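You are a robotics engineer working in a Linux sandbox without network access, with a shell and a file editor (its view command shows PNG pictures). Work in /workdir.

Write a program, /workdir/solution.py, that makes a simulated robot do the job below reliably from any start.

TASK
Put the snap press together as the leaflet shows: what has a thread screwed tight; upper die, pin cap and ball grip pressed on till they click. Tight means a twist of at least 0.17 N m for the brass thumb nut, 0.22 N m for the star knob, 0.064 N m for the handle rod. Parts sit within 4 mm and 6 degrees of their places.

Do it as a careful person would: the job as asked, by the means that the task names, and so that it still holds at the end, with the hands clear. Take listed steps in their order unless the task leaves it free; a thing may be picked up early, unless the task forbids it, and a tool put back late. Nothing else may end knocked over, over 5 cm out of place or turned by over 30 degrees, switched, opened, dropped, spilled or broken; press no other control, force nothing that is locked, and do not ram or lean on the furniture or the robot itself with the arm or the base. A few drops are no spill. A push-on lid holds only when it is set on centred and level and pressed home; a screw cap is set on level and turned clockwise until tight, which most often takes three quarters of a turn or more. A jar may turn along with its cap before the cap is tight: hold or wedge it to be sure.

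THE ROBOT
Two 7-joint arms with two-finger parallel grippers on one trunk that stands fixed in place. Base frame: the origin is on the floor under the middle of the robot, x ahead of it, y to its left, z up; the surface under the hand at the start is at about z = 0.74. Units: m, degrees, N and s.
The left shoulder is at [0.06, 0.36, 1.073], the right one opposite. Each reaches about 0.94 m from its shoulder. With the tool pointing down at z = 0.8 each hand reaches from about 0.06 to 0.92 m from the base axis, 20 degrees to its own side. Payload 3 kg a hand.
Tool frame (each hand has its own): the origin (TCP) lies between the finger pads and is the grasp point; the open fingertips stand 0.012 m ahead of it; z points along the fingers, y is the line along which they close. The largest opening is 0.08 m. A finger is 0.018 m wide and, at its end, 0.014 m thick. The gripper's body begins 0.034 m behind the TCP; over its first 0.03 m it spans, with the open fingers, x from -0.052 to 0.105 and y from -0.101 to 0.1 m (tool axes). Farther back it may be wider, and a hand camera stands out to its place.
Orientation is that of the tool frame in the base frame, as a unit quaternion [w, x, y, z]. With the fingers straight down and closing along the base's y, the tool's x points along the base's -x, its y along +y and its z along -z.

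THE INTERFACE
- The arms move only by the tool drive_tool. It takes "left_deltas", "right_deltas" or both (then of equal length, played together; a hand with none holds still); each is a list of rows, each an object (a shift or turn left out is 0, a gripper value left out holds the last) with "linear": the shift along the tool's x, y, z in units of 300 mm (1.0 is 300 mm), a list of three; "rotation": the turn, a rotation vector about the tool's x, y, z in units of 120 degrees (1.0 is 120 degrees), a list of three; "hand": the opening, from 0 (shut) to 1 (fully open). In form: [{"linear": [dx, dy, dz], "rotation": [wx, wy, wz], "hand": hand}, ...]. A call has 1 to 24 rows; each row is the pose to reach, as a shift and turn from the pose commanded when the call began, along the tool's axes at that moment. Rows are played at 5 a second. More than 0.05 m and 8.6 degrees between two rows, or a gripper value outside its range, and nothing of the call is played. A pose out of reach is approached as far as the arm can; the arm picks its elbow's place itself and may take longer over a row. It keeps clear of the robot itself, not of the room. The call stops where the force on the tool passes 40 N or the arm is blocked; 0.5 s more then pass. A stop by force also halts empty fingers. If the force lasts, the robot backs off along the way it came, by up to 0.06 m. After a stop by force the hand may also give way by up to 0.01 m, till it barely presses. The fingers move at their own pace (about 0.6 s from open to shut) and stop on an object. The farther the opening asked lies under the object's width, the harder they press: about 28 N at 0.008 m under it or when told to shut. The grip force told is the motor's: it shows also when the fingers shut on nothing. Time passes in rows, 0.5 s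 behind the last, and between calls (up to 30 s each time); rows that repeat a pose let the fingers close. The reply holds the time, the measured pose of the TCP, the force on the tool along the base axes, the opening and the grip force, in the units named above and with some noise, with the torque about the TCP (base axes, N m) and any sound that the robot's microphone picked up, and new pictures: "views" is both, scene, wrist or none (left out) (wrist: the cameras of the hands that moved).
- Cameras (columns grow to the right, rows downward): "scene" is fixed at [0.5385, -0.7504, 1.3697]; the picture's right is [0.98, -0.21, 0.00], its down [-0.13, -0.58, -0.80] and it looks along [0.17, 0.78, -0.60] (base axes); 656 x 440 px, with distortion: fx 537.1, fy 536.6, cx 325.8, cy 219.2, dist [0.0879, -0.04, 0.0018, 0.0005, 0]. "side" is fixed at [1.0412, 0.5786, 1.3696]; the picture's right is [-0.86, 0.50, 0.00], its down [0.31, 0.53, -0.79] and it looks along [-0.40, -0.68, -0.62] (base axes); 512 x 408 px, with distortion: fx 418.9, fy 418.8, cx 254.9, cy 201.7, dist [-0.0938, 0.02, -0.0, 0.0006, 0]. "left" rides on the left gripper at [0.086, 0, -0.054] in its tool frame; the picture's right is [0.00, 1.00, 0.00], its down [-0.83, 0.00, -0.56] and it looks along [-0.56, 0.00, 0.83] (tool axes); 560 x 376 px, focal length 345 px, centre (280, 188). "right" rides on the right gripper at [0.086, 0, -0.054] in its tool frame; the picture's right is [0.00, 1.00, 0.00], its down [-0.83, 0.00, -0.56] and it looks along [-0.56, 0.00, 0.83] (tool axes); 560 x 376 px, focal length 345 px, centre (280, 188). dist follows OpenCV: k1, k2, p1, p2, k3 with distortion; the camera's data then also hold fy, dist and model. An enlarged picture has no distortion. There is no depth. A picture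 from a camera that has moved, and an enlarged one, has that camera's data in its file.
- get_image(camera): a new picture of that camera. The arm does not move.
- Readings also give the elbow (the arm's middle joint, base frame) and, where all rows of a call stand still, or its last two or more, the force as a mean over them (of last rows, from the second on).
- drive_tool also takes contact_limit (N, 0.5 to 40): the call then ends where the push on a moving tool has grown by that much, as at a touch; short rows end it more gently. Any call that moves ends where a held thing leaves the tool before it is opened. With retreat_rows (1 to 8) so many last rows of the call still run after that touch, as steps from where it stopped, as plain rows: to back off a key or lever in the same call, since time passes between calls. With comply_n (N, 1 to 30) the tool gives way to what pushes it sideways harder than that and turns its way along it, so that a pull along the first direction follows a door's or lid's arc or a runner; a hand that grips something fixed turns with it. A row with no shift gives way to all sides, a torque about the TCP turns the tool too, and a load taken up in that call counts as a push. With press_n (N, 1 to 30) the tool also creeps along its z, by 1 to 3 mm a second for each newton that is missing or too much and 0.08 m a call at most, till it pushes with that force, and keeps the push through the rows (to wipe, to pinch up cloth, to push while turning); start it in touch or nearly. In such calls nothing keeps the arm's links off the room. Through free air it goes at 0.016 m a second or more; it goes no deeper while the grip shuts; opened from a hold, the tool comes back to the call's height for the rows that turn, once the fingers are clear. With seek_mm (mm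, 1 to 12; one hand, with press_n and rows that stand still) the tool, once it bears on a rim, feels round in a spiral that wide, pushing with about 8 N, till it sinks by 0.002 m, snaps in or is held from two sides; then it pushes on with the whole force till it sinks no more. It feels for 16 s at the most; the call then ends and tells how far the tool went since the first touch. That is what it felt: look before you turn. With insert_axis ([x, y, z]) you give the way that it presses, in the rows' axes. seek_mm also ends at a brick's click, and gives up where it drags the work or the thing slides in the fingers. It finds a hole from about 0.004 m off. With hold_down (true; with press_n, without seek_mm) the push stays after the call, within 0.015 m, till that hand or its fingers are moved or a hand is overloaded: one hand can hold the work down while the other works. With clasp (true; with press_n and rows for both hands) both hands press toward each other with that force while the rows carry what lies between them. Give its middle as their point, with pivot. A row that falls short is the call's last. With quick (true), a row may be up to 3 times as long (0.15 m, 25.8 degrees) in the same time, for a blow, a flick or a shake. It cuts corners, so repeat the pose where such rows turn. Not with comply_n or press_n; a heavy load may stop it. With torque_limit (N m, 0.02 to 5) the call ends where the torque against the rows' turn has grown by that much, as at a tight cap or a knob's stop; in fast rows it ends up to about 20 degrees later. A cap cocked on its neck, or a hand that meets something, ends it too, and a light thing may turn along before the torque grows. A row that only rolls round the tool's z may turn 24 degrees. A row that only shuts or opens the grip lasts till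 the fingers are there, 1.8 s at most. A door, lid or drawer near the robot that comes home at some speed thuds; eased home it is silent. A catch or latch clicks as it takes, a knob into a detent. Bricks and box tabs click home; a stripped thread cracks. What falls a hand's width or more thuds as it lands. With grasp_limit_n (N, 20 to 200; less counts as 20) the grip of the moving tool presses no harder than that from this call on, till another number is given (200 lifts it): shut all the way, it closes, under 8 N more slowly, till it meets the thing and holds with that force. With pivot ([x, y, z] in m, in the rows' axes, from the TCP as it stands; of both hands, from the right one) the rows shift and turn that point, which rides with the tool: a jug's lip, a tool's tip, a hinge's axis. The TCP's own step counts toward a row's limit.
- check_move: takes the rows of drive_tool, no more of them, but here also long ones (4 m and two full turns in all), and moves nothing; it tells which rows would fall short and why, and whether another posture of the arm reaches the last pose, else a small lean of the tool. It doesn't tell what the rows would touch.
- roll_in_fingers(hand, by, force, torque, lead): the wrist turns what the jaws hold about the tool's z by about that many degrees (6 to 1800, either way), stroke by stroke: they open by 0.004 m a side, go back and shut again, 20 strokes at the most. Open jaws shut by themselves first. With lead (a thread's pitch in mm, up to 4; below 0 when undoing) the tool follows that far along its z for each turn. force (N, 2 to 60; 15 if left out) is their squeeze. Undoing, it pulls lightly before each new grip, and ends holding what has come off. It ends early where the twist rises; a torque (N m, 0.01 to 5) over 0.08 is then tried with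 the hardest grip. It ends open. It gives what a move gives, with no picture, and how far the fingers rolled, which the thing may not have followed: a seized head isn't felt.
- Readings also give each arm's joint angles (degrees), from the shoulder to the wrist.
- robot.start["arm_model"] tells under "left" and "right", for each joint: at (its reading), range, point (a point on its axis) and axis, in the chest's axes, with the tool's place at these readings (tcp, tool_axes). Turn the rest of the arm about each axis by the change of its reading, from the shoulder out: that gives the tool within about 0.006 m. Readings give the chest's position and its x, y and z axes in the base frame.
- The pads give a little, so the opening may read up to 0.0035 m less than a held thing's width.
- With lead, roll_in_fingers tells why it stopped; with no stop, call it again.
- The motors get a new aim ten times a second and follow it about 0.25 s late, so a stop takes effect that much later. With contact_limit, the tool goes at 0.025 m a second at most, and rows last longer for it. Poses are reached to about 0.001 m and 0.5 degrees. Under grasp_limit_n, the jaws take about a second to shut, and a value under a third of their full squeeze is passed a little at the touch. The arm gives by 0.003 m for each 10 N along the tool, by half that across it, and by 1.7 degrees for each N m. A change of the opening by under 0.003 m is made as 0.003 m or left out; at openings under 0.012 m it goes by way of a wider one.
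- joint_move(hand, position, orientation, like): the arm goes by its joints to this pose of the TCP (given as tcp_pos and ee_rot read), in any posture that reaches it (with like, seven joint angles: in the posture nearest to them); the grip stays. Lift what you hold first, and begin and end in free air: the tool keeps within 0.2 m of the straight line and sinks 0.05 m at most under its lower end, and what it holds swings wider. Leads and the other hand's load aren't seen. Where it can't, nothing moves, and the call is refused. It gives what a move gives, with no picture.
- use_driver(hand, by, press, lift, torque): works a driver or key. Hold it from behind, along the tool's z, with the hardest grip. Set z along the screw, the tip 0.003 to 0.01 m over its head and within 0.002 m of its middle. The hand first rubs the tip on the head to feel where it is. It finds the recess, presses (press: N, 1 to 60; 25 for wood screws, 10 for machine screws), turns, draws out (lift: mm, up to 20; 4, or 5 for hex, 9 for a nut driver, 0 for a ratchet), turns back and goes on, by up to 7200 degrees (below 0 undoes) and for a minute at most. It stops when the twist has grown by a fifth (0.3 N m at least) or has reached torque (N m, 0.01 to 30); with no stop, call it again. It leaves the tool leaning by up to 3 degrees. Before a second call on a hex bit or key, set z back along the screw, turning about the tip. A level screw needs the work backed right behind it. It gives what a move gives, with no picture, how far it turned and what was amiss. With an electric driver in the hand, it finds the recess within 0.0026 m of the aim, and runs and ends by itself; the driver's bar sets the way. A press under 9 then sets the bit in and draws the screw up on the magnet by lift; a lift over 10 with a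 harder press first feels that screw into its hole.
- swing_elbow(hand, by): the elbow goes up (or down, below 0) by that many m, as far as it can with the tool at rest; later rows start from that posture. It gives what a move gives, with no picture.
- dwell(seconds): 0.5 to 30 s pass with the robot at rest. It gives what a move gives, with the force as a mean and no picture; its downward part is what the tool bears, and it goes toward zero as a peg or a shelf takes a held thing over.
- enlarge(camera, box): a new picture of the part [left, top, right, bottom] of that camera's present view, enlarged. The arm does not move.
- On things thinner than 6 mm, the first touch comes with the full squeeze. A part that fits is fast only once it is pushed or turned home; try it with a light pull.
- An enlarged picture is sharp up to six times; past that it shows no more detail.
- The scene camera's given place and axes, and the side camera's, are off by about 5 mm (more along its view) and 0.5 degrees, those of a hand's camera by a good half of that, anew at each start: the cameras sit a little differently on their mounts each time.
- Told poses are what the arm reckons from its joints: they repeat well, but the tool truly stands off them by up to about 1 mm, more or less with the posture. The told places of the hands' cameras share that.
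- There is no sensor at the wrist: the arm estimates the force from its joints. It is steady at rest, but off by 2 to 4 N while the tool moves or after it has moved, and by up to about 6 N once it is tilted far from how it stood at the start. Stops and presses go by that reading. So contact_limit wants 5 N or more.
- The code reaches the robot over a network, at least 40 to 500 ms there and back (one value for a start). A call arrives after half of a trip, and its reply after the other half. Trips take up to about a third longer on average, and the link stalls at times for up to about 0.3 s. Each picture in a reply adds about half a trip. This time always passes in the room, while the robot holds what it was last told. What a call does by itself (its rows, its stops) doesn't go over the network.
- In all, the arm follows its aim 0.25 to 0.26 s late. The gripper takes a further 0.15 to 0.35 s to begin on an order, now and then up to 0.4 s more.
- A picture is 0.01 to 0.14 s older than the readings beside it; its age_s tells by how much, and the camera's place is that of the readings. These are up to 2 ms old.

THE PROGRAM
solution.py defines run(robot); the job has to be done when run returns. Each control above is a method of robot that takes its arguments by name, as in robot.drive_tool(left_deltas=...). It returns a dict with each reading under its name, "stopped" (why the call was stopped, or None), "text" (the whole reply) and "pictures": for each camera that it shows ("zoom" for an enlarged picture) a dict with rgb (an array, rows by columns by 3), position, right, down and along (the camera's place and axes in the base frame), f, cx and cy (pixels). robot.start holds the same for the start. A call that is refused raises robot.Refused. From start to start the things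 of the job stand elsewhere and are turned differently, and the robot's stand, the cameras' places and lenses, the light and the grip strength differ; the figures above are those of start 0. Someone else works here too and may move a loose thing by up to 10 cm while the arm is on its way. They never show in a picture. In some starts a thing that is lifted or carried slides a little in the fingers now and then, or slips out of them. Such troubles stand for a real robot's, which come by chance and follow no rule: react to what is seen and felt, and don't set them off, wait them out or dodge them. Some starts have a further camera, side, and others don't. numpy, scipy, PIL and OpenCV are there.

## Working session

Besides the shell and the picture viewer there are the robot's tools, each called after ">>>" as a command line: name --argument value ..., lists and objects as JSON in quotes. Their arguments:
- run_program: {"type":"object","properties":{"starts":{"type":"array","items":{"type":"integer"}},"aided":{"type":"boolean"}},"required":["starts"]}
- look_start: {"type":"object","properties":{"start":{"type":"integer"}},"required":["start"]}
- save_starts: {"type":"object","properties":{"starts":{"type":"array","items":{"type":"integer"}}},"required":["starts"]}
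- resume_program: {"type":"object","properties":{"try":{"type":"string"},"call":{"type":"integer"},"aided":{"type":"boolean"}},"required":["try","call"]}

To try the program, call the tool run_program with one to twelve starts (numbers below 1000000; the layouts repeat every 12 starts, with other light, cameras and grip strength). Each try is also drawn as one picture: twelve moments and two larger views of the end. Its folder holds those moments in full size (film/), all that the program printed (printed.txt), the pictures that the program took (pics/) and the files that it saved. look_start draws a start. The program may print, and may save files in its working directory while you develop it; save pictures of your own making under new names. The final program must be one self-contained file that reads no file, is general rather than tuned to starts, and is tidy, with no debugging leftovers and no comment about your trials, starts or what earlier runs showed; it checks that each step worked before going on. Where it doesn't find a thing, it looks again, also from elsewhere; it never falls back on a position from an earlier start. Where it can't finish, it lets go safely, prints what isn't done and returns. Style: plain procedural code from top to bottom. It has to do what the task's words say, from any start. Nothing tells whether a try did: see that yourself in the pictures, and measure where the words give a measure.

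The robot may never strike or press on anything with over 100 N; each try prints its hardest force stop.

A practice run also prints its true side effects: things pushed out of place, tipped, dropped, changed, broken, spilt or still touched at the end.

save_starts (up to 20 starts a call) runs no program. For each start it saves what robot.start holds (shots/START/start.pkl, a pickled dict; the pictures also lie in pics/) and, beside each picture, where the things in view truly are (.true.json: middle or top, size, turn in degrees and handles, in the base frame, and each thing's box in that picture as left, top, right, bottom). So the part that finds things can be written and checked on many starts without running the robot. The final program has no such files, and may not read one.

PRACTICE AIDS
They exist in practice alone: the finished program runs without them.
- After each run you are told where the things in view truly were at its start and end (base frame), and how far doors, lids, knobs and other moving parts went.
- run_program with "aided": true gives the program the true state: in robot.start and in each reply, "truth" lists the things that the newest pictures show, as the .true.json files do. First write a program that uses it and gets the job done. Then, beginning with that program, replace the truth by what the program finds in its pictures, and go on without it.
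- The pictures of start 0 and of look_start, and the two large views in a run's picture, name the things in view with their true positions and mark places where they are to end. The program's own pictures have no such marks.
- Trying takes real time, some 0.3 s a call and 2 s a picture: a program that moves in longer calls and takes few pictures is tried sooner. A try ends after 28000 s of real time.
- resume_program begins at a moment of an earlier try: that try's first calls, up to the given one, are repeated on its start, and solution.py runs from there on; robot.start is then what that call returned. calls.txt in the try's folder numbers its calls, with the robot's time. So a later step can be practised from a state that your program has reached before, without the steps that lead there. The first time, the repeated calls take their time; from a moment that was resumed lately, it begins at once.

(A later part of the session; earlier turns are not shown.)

```bash
cd /workdir; cat src/c_fit.py src/e_find.py
```

```text
# ---------------------------------------------------------------- outlines in pictures

def camera_pose(view):
    return view.told @ MOUNT[view.hand]


def project(view, points, camera=None):
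    local = apply(inv(camera_pose(view) if camera is None else camera), points)
    return local[..., :2] / np.maximum(local[..., 2:], 1.0) * view.f + view.centre


def in_frame(view, pixels, margin=3):
    height, width = view.image.shape[:2]
    return ((pixels >= margin) & (pixels <= (width - 1 - margin, height - 1 - margin))).all(-1)


def sample(image, pixels):
    """Image values at an (n, m, 2) array of pixel positions."""
    return cv2.remap(image, pixels.astype(np.float32), None, cv2.INTER_LINEAR)


def hidden(points, eye, bodies):
    """Which points cannot be seen from the eye because one of the (shape, pose) bodies is in the way."""
    covered = np.zeros(len(points), bool)
    for shape, pose in bodies:
        local, source = apply(inv(pose), points), apply(inv(pose), eye)
        way = unit(source - local)
        for corners, planes in zip(shape.corners, shape.planes):
            middle = corners.mean(0)
            near = np.flatnonzero(~covered & (norm(np.cross(middle - local, way)) < norm(corners - middle).max()))
            height = local[near] @ planes[:, :3].T + planes[:, 3] + 0.05
            rate = way[near] @ planes[:, :3].T + 1e-9
            reach = -height / rate
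            enter = np.where(rate < 0, reach, 0).max(1, initial=0)
            leave = np.where(rate > 0, reach, np.inf).min(1)
            covered[near] = (enter < leave) & (enter < norm(source - local[near]))
    return covered


def outline(view, shape, pose, others=(), most=400):
    """The shape's visible edge points (in its frame), their pixels and the edges' normals in the picture."""
    eye = camera_pose(view)[:3, 3]
    sight = unit(apply(inv(pose), eye) - shape.points)
    face_a, face_b = (sight * shape.side_a).sum(1), (sight * shape.side_b).sum(1)
    shown = np.flatnonzero((face_a * face_b < 0) | (shape.sharp & (np.minimum(face_a, face_b) > 0.08)))
    points = apply(pose, shape.points[shown])
    pixels = project(view, points)
    run = project(view, points + 0.1 * shape.tangent[shown] @ pose[:3, :3].T) - pixels
    drawn = np.cumsum(norm(run) * 10 * shape.length[shown] * in_frame(view, pixels))
    pick = np.flatnonzero(np.diff(np.floor(drawn / max(1.5, drawn[-1] / most)), prepend=0))
    pick = pick[~hidden(points[pick], eye, [(shape, pose), *others, *view.blockers])]
    return shape.points[shown[pick]], pixels[pick], unit(run[pick]) @ [[0, 1], [-1, 0]]


def prepare(view, rgb):
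    """Gives the view its colour gradients and a field that tells how clearly an edge runs in which direction."""
    view.image = rgb.astype(np.float32)
    grey = view.image.mean(2, keepdims=True)
    smooth = cv2.GaussianBlur(grey + 1.5 * (view.image - grey), (0, 0), 0.9)
    level = cv2.GaussianBlur(grey, (0, 0), 8)[..., None] + 30
    view.dx, view.dy = (cv2.Sobel(smooth, cv2.CV_32F, i, 1 - i, scale=0.125) / level for i in (1, 0))
    xx, xy, yy = ((a * b).sum(2) for a, b in ((view.dx, view.dx), (view.dx, view.dy), (view.dy, view.dy)))
    view.grain = max(0.003, float(np.sqrt(np.percentile(xx + yy, 40))))
    view.field = np.dstack([xx - yy, 2 * xy]) / (xx + yy + (3.5 * view.grain) ** 2)[..., None]


def doubled(normals):
    return np.stack([normals[..., 0] ** 2 - normals[..., 1] ** 2, 2 * normals[..., 0] * normals[..., 1]], -1)


def edges_across(view, pixels, normals, reach):
    """Offsets and strengths of the picture's edges along each normal; the strength is 0 where there is none."""
    steps = np.arange(-reach - 1, reach + 2)
    line = pixels[:, None] + steps[:, None] * normals[:, None]
    side = (normals @ [[0, 1], [-1, 0]])[:, None]
    dx, dy = (sum(sample(g, line + k * side) for k in (-2, 0, 2)) / 3 for g in (view.dx, view.dy))
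    nx, ny = normals[:, None, None, 0], normals[:, None, None, 1]
    across, along = norm(dx * nx + dy * ny), norm(dy * nx - dx * ny)[:, 1:-1]
    before, here, after = across[:, :-2], across[:, 1:-1], across[:, 2:]
    peak = (here > before) & (here >= after) & (here > 1.6 * view.grain) & (here > 2 * along)
    offsets = steps[1:-1] + np.where(peak, 0.5 * (before - after) / np.minimum(before - 2 * here + after, -1e-9), 0)
    return offsets, peak * here / (here + 5 * view.grain)


def fit(sights, pose, spread, axes=np.eye(3), pivot=None):
    """Fits a rigid group of shapes to pictures; gives its pose and the share of its outline that was seen.

    sights: (view, frame that the pose is given in, [(shape, pose in the group)], other bodies in the base frame).
    spread: how far the pose may be off, as three shifts along and three turns about the axes through the pivot.
    """
    spread = np.maximum(spread, 1e-3)
    shape, local = sights[0][2][0]
    centre = shift(*(apply(pose @ local, shape.middle) if pivot is None else pivot))
    centre[:3, :3] = axes

    def changed(change):
        return centre @ shift(*change[:3]) @ turn(*change[3:]) @ inv(centre) @ pose

    def outlines(change, most):
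        """For each view: outline pixels, their normals, how they move with the change, and pixels per mm."""
        found, now = [], changed(change)
        for view, frame, members, others in sights:
            bodies = [(shape, frame @ now @ local) for shape, local in members]
            seen = [outline(view, *body, bodies[:k] + bodies[k + 1:] + others, most) for k, body in enumerate(bodies)]
            points = np.vstack([apply(local, s[0]) for (_, local), s in zip(members, seen)])
            if len(points) >= 20:
                pixels, normals = (np.vstack([s[k] for s in seen]) for k in (1, 2))
                moves = [project(view, apply(frame @ changed(change + d), points)) - pixels for d in np.eye(6) * 0.01]
                scale = view.f / norm(apply(frame @ now, points.mean(0)) - view.told[:3, 3])
                found.append((view, pixels, normals, np.stack(moves) / 0.01, scale))
        return found

    def search(found):
        """The likeliest changes, by drawing ever closer round the best ones."""
        draw = np.random.default_rng(0)
        blur = max(norm(np.einsum("knd,nd,k->nk", m, n, spread)).mean() for _, _, n, m, _ in found) / 7
        best, width = np.zeros((1, 6)), 1.2
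        while True:
            tries = best[draw.integers(len(best), size=1500)] + draw.normal(size=(1500, 6)) * spread * width
            tries = np.vstack([best, tries])
            score = 0
            for view, pixels, normals, moves, _ in found:
                field = cv2.GaussianBlur(view.field, (0, 0), max(blur, 0.7))
                there = pixels.astype(np.float32) + np.tensordot(tries.astype(np.float32), moves.astype(np.float32), 1)
                score = score + np.tensordot(sample(field, there), doubled(normals).astype(np.float32), 2)
            order = np.argsort(-score * np.exp(-0.008 * ((tries / spread) ** 2).sum(1)))
            best = tries[order[:40]]
            if blur < 1.5:
                return best[0]
            blur, width = blur * 0.45, width * 0.4

    def refine(change, tolerance):
        edges = []
        for view, pixels, normals, moves, scale in outlines(change, 400):
            edges.append((np.einsum("knd,nd->nk", moves, normals), max(1.0, 0.15 * scale),
                          *edges_across(view, pixels, normals, int(3 * tolerance * max(1.0, 0.15 * scale)) + 1)))
        step, shares = np.zeros(6), [[0.0]]
        for _ in range(8 if edges else 0):
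            matrix, vector, shares = np.diag(spread ** -2.0), -change / spread ** 2, []
            for rates, fuzz, offsets, strength in edges:
                closeness = np.exp(-0.5 * ((offsets - (rates @ step)[:, None]) / (tolerance * fuzz)) ** 2)
                total = (strength * closeness).sum(1)
                weight = total / (total + 0.1) / (tolerance * fuzz) ** 2 / 4
                matrix = matrix + rates.T @ (rates * weight[:, None])
                vector = vector + rates.T @ (weight * (strength * closeness * offsets).sum(1) / (total + 1e-9))
                shares.append(((strength > 0) * closeness).max(1))
            step = np.linalg.solve(matrix, vector)
        return change + step, np.concatenate(shares).mean()

    found = outlines(np.zeros(6), 150)
    if not found:
        return pose, 0.0
    change = search(found)
    for tolerance in (2.0, 1.2, 0.8):
        change, seen = refine(change, tolerance)
    return changed(change), seen


# ---------------------------------------------------------------- finding things

LARGE = ("leaflet", "base", "rack", "head", "fence")


def bodies(*but):
    """Every known thing but the named ones, as (shape, pose)."""
    held = {arm.holds: arm.pose @ arm.grip for arm in ARMS.values() if arm.holds}
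    return [(SHAPES[name], pose) for name, pose in {**POSES, **held}.items() if name not in but]


def calibrate(hand, views):
    """Finds how the camera sits on its mount from where its own fingers show."""
    sights = [(SimpleNamespace(**{**vars(view), "blockers": []}), view.tool, fingers(np.eye(4), view.width), [])
              for view in views if view.hand == hand]
    MOUNT[hand] = np.eye(4)
    fits = [fit(sights, shift(*(depth * CAMERA[:3, 2])), [2.5, 2.5, 2.5, 0.25, 0.08, 0.25], pivot=(0, 0, 0))
            for depth in (-12, -6, 0, 6, 12)]
    error, seen = max(fits, key=lambda found: found[1])
    if seen < 0.5:
        raise Trouble(f"the {hand} camera does not show its fingers")
    MOUNT[hand] = inv(CAMERA) @ inv(error) @ CAMERA


def match_cameras(views):
    """Turns each camera a little about its fingers, until both see the large things in the same places."""
    names = [name for name in LARGE[1:] if name in POSES]
    for hand in HANDS:
        sights = [(view, view.tool, [(SHAPES[name], inv(view.tool) @ POSES[name]) for name in names], [])
                  for view in views if view.hand == hand]
        error, _ = fit(sights, np.eye(4), [0.02, 0.02, 0.02, 0.3, 0.3, 0.03], pivot=(0, 0, 0))
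        MOUNT[hand] = inv(CAMERA) @ inv(placed(error, 0)) @ CAMERA @ MOUNT[hand]


def tone_maps(view):
    """How well each pixel suits each material, judged against the table's colour."""
    colour = np.log(cv2.GaussianBlur(view.image, (0, 0), 1) + 8)
    warm = colour[..., 0] - colour[..., 2]
    colour -= np.median(colour[warm > np.percentile(warm, 40)], axis=0)
    light, red, blue = colour.mean(2), colour[..., 0] - colour[..., 1], colour[..., 2] - colour[..., 1]
    grey, glare = ramp(np.minimum(-red, blue), 0.04, 0.12), ramp(light, 0.4, 0.65)
    maps = {"green": ramp(-red - np.abs(blue), 0.12, 0.28) * (1 - glare), "red": ramp(red, 0.25, 0.5),
            "wood": ramp(-blue, 0.02, 0.1), "paper": grey * ramp(light, -0.2, 0.2),
            "ground": ramp(np.maximum(abs(red), abs(blue - 0.03) + 0.03), 0.16, 0.09)}
    maps["brass"] = np.maximum(ramp(-blue, 0.12, 0.4), 0.6 * glare)
    plain = (1 - maps["green"]) * (1 - maps["red"]) * ramp(blue, -0.35, -0.15)
    edgy = ramp(cv2.GaussianBlur(norm(view.field), (0, 0), 3), 0.15, 0.5)
    maps["steel"] = plain * np.maximum(grey, 0.7 * edgy) * ramp(light, -1.2, -0.7)
    maps["black"] = plain * np.maximum(ramp(-light, 0.45, 0.9), grey * ramp(light, 1.2, -0.5))
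    return maps


def uncovered(view, covering):
    """1 where the picture shows none of the bodies."""
    mask = np.ones(view.image.shape[:2], np.float32)
    for shape, pose in covering:
        for corners in shape.corners:
            points = apply(pose, corners)
            if apply(inv(view.told), points)[:, 2].min() > 20:
                cv2.fillConvexPoly(mask, cv2.convexHull(project(view, points).round().astype(np.int32)), 0)
    return cv2.erode(mask, np.ones((5, 5)))


def probes(name, rest):
    """Points inside a thing that rests in this pose, and points on the table round it."""
    shape = SHAPES[name]
    corners = apply(rest, np.vstack(shape.corners))
    cloud = np.random.default_rng(0).uniform(corners.min(0) - (16, 16, 0), corners.max(0) + (16, 16, 0), (20000, 3))
    depth, count = depth_outside(shape, apply(inv(rest), cloud)), int(30 + shape.radius / 2)
    return cloud[depth < 0][:count], cloud[(depth > 8) & (depth < 16) & (cloud[:, 2] < 10)][:30]


def tone_share(tone, spots, views):
    """For each row of points, the share that has this tone, of those that are in sight."""
    layers = (np.dstack([view.tones[tone] * view.free, view.free]).astype(np.float32) for view in views)
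    suits, count = sum(sample(layer, project(view, spots)).mean(1) for view, layer in zip(views, layers)).T
    return suits / (count + 0.25)


def riders(name):
    """The thing and the parts that go along with it."""
    return FITTED if name == "base" else [name] + JOB.in_rack * (name == "rack")


def members_of(name):
    """The shapes of the thing and of its riders, with their poses on it."""
    return [(SHAPES[name], np.eye(4))] + [(SHAPES[part], RACKED[part] if name == "rack" else inv(POSES[name]) @ POSES[part])
                                          for part in riders(name)[1:]]


def sights_of(name, views, frame=np.eye(4)):
    return [(view, frame, members_of(name), bodies(*riders(name))) for view in views]


def set_pose(name, pose):
    POSES.update({part: pose @ local for part, (_, local) in zip(riders(name), members_of(name))})


def lowest(shape, pose):
    return min((corners @ pose[2, :3]).min() for corners in shape.corners) + pose[2, 3]


def ground(name, points):
    """The height of what the thing would rest on at each point: the table, the press's plate or the rack."""
    height = np.full(points.shape[:-1], JOB.table)
    for support, top in ("base", 19.8), ("rack", 25.8):
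        if support in POSES and name not in LARGE[:3]:
            local = apply(inv(POSES[support]), points)[..., :2]
            height = np.where((abs(local) < SHAPES[support].high[:2]).all(-1), JOB.table + top, height)
    return height


def grounded(name, pose):
    return shift(z=ground(name, apply(pose, SHAPES[name].middle)) - lowest(SHAPES[name], pose)) @ pose


def rests(name):
    """The ways in which the thing can lie on a level face, with its middle over the origin."""
    tips = [turn(x=tip) if name in ("head", "lever") else turn(y=tip) for tip in TIPPED.get(name, [0])]
    return [placed(tip, [*-apply(tip, SHAPES[name].middle)[:2], -lowest(SHAPES[name], tip)]) for tip in tips]


def levelled(name, pose):
    """Of the poses in which the part looks the same, the one that is most upright and has its y most nearly level."""
    if name in ("fence", "spacer", "collar", "spring") and pose[2, 2] < 0:
        pose = pose @ shift(z=SHAPES[name].low[2] + SHAPES[name].high[2]) @ turn(y=180)
    spin = np.degrees(np.arctan2(-pose[2, 1], 1e-6 - pose[2, 0]))
    return pose @ turn(z=spin - wrap(spin, PERIODS.get(name, 0.01)))


def period_of(name, pose):
    """The least turn about the vertical after which the thing looks the same; 1 for any turn."""
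    return PERIODS.get(name, 1) if abs(pose[2, 2]) > 0.99 else 360


def candidates(name, rest, views):
    """The likeliest poses of a thing that rests that way up, each with its merit."""
    shape, clouds = SHAPES[name], probes(name, rest)

    def tone_score(yaw, positions):
        inside, around = (positions[:, None] + apply(turn(z=yaw), cloud) for cloud in clouds)
        return tone_share(shape.tones[0], inside, views) * (0.2 + 0.8 * tone_share("ground", around, views))

    ends = (0, 180) if name in ("rack", "lever") else (0,)      # these look much the same either way round
    period = period_of(name, rest) / len(ends)
    step = np.clip(shape.radius / 6, 4, 16)
    grid = np.mgrid[450:1100:step, -620:620:step, 0:1].reshape(3, -1).T
    grid[:, 2] = ground(name, grid)
    core = (grid + (0, 0, min(apply(rest, shape.corners[0])[:, 2].mean(), 20)))[:, None]
    hint = np.concatenate([tone_share(shape.tones[0], part, views) for part in np.array_split(core, 4)])
    grid = grid[np.argsort(-hint)[:np.clip((hint > 0.2).sum(), 1, 2500)]]
    yaws = np.arange(0, period, 15.0) if name != "leaflet" else np.arange(-42.0, 43, 6)
    scores = np.array([tone_score(yaw, grid) for yaw in yaws])
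    sights = sights_of(name, views)
    found, floor = [], max(0.1, 0.3 * scores.max())
    while len(found) < len(ends) * (4 if name in LARGE else 6) and scores.max() > floor:
        k, spot = np.unravel_index(scores.argmax(), scores.shape)
        alike = (abs(wrap(yaws - yaws[k], period)) < 50)[:, None]
        scores[alike & (norm(grid - grid[spot]) < max(15, 0.5 * shape.radius))] = 0
        rough, _ = fit(sights, shift(*grid[spot]) @ turn(z=yaws[k]) @ rest, [step, step, 1, 0, 0, 9 * (period > 1)])
        for end in ends:
            start = rough @ inv(rest) @ turn(z=end) @ rest
            pose, seen = fit(sights, start, [step / 2, step / 2, 1.5, 0, 0, 3 * (period > 1)])
            stand = pose @ inv(rest)
            tone = tone_score(yaw_of(stand), stand[None, :3, 3])[0]
            found.append((seen * tone ** (0.2 if name == "rack" else 0.5), name, grounded(name, pose)))
    return found


def evidence(sights, found, chance=0.3):
    """The length of outline that a fit explains, beyond the share that edges would match by chance."""
    pose, seen = found
    return (seen - chance) * sum(len(outline(view, members[0][0], pose, others, 5000)[0])
                                 for view, _, members, others in sights)


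def tumble(name, sights, guesses):
    """The best fit of a part that may lean on other things, by drawing poses ever closer round the best ones."""
    shape, draw, best = SHAPES[name], np.random.default_rng(0), []
    for width, count in (1, 120), (0.45, 50), (0.2, 20):
        for pose in itertools.islice(itertools.cycle(guesses), count):
            step, middle = draw.normal(size=6) * width * draw.uniform(0.2, 1.3), apply(pose, shape.middle)
            start = shift(*(middle + step[:3] * shape.radius / 4)) @ turn(*(35 * step[3:])) @ shift(*-middle) @ pose
            if width == 1:
                start = grounded(name, start)
                while not gap([(shape, shift(z=3) @ start)], bodies(name), 1):
                    start = shift(z=4) @ start
            found = fit(sights, start, np.repeat([3 + shape.radius / 8, 12], 3) * np.sqrt(width))
            best.append((evidence(sights, found, 0.15), found))
        best = sorted(best, key=lambda rated: -rated[0])[:5]
        guesses = [pose for _, (pose, _) in best]
    return best[0][1]


def has_its_tone(name, pose, views):
    """Tells if enough of the thing would be in sight at that pose, and in its own colour."""
    inside, total = probes(name, pose)[0], 0
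    for view in views:
        shown = ~hidden(inside, view.told[:3, 3], view.blockers + bodies(*riders(name)))
        total += (sample(view.tones[SHAPES[name].tones[0]], project(view, inside)[None])[0] * shown).mean()
    note("tone", name, total)
    return total > 0.7


def detect(names, views):
    """Finds the named things, large and clear ones first; where several claim a spot, the best fit gets it."""
    for view in views:
        view.tones = tone_maps(view)
    for batch, least in [([name], 0.38 if name == "rack" else 0.25) for name in LARGE] + [(names, 0.45), (names, 0.38), (names, 0.3)]:
        for view in views:
            view.free = uncovered(view, view.blockers + bodies())
        claims = [claim for name in batch if name in names and name not in {*POSES, *JOB.in_rack}
                  for claim in candidates(name, LAID_OUT[name], views)]
        for merit, name, pose in sorted(claims, key=lambda claim: -claim[0]):
            core = apply(pose, SHAPES[name].corners[0].mean(0))
            taken = any(depth_outside(shape, apply(inv(other), core)) < 6 for shape, other in bodies())
            note("claim", name, round(merit, 2), pose[:2, 3], round(yaw_of(pose)), taken)
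            if name not in POSES and merit > least and not taken:
                set_pose(name, pose)
```

```bash
cd /workdir; cat dev/views.py; cat dev/lib.py | head -60; awk -F'|' '$1+0>=895' runs/038_start147/log.txt | grep -E ' pic |TROUBLE|PLAN|examine' | cut -c1-130 | awk '/ pic /{printf "%s ", $3; next}{print}'
```

```text
# views.py run cols scale pics...
exec(open('/workdir/dev/lib.py').read())
d=glob.glob('/workdir/runs/'+sys.argv[1]+'*')[0]
mont([draw(load('%s/p%03d.view'%(d,int(n)))) for n in sys.argv[4:]],int(sys.argv[2]),sc=float(sys.argv[3]))
import glob,os,sys,pickle,time
for _f in sorted(glob.glob('/workdir/src/*.py')): exec(compile(open(_f).read(),_f,'exec'))
np.set_printoptions(precision=2,suppress=True,linewidth=170)
MOUNT.update(left=np.eye(4),right=np.eye(4))
def six(T): return np.r_[T[:3,3],rotvec(T)]
def load(f,mount=True):
    d=pickle.load(open(f,'rb'))
    v=SimpleNamespace(hand=d['hand'],told=d['told'],f=d['f'],centre=d['centre'],width=d['width'],name=os.path.basename(f)[:-5]); v.tool=v.told@inv(CAMERA)
    if mount: MOUNT.update(d['mount'])
    v.other=d['other']; v.blockers=fingers(v.tool,v.width)+fingers(*d['other'])+[(HAND,d['other'][0])]
    prepare(v,cv2.imdecode(d['png'],1)[:,:,::-1]); return v
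def draw(v,px=(),text=''):
    im=(255*(v.image[:,:,::-1]/255.)**.6).astype(np.uint8).copy()
    for u in px: cv2.circle(im,(int(round(u[0])),int(round(u[1]))),1 if len(px)<500 else 0,(0,0,255),-1)
    im=im[::-1,::-1].copy(); cv2.putText(im,v.name+' '+text,(3,14),0,.5,(0,255,255)); return im
def mont(ims,cols,out='/workdir/pics/m1.png',sc=1):
    ims=[cv2.resize(i,(int(560*sc),int(376*sc)),interpolation=cv2.INTER_AREA) for i in ims]
    while len(ims)%cols: ims.append(ims[0]*0)
    cv2.imwrite(out,np.vstack([np.hstack(ims[i:i+cols]) for i in range(0,len(ims),cols)]))
def last(): return sorted(glob.glob('/workdir/runs/*'))[-1]
import json
TN={'press base':'base','die holder':'holder','cupped lower die':'lower die','cloth fence':'fence','square spacer':'spacer','press head':'head','clamp collar':'collar','return spring':'spring','press ram':'ram','lever block':'lever','pivot pin':'pin','brass thumb nut':'nut','star knob':'knob','brass upper die':'upper die','pin cap':'cap'}
def truth(s):
    out={}
    for f in glob.glob('/workdir/shots/%d/pics/*.true.json'%(s%12)):
        for t in json.load(open(f))['things']:
            if t['name'] in TN: out[TN[t['name']],tuple(t['centre'])]=shift(t['centre'][0]*1000,t['centre'][1]*1000,t['foot_top_z'][0]*1000)@turn(z=t['yaw']+90)
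    return [(k[0],v) for k,v in out.items()]
JOB.in_rack=list(RACKED); JOB.table=740.
895|1594 PLAN ball 14.84 ([709.97 -33.91] (right -7 32 True))
p109 906|1615 TROUBLE the ball slipped out of the fingers
p110 p111 p112 p113 925|1641 examine ball ((0.82 190 [-0.89 -0.46  0.  ]) (0.81 180 [-1.    0.04  0.02])) [641.17  42.47 752.95]
925|1641 PLAN ball 40.80 ([641.17  42.47] (left -40 32 True))
p114 p115 p116 974|1719 TROUBLE the ball does not go in
977|1722 PLAN ball 9.00 ((left None 31.60 True))
p117 p118 992|1743 TROUBLE the ball does not go in
995|1746 PLAN ball 9.50 ((left None 31.30 True))
p119 p120 1010|1766 TROUBLE the ball does not go in
1013|1769 PLAN ball 307.29 ((left None 31.30 False) (right 0 32 False) (left 0 32 True))
p121 1034|1806 TROUBLE the ball does not show in the hand
1037|1809 PLAN ball 10.54 ((left None 31.30 True))
p122 p123 1072|1853 TROUBLE the ball does not show in the hand
1075|1858 PLAN ball 17.77 ((left None 31.30 True))
p124 p125 1091|1880 TROUBLE the ball does not go in
1094|1883 PLAN ball 307.33 ((left None 31.30 False) (right 0 32 False) (left 0 32 True))
p126 1123|1924 TROUBLE the ball does not show in the hand
p127 p128 p129 p130 p131 p132 p133 p134 p135 p136 p137 p138 p139 p140 p141 p142 p143 p144 p145 p146 1168|1962 PLAN ball 8.32 ((left None 31.30 True))
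1175|1979 TROUBLE the ball slipped out of the fingers
p147 p148 p149 p150 1191|1999 examine ball ((0.89 217 [-0. -0.  1.]) (0.89 217 [-0.   -0.01  1.  ])) [649.49 366.74 742.48]
1191|1999 PLAN ball 8.02 ([649.49 366.74] (left 0 32 True))
p151 p152 p153 1216|2046 TROUBLE the ball does not go in
1219|2049 PLAN ball 48.75 ((left None 31.60 False) [650. 360.] (left 0 32 True))
p154 p155 p156 1251|2107 TROUBLE the ball does not go in
1254|2109 PLAN ball 8.76 ((left None 31.30 True))
p157 p158 1269|2131 TROUBLE the ball does not go in
1272|2134 PLAN ball 9.48 ((left None 31.30 True))
p159 p160 1289|2158 TROUBLE the ball does not go in
1292|2161 PLAN ball 49.53 ((left None 31.30 False) [650. 360.] (left 0 32 True))
p161 p162 p163 1325|2218 TROUBLE the ball does not go in
1328|2221 PLAN ball 10.22 ((left None 31.00 True))
p164 p165 1350|2265 TROUBLE the ball does not go in
1353|2268 PLAN ball 10.29 ((left None 31.00 True))
1357|2283 TROUBLE the ball slipped out of the fingers
p166 p167 p168 p169 1383|2320 examine ball ((0.85 196 [-0.76  0.42  0.5 ]) (0.81 168 [ 0.66 -0.6   0.45])) [607.04 130.8  749.  ]
1383|2320 PLAN ball 20.11 ([607.04 130.8 ] (right -14 32 True))
p170 p171 p172 1418|2382 TROUBLE the ball does not go in
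```

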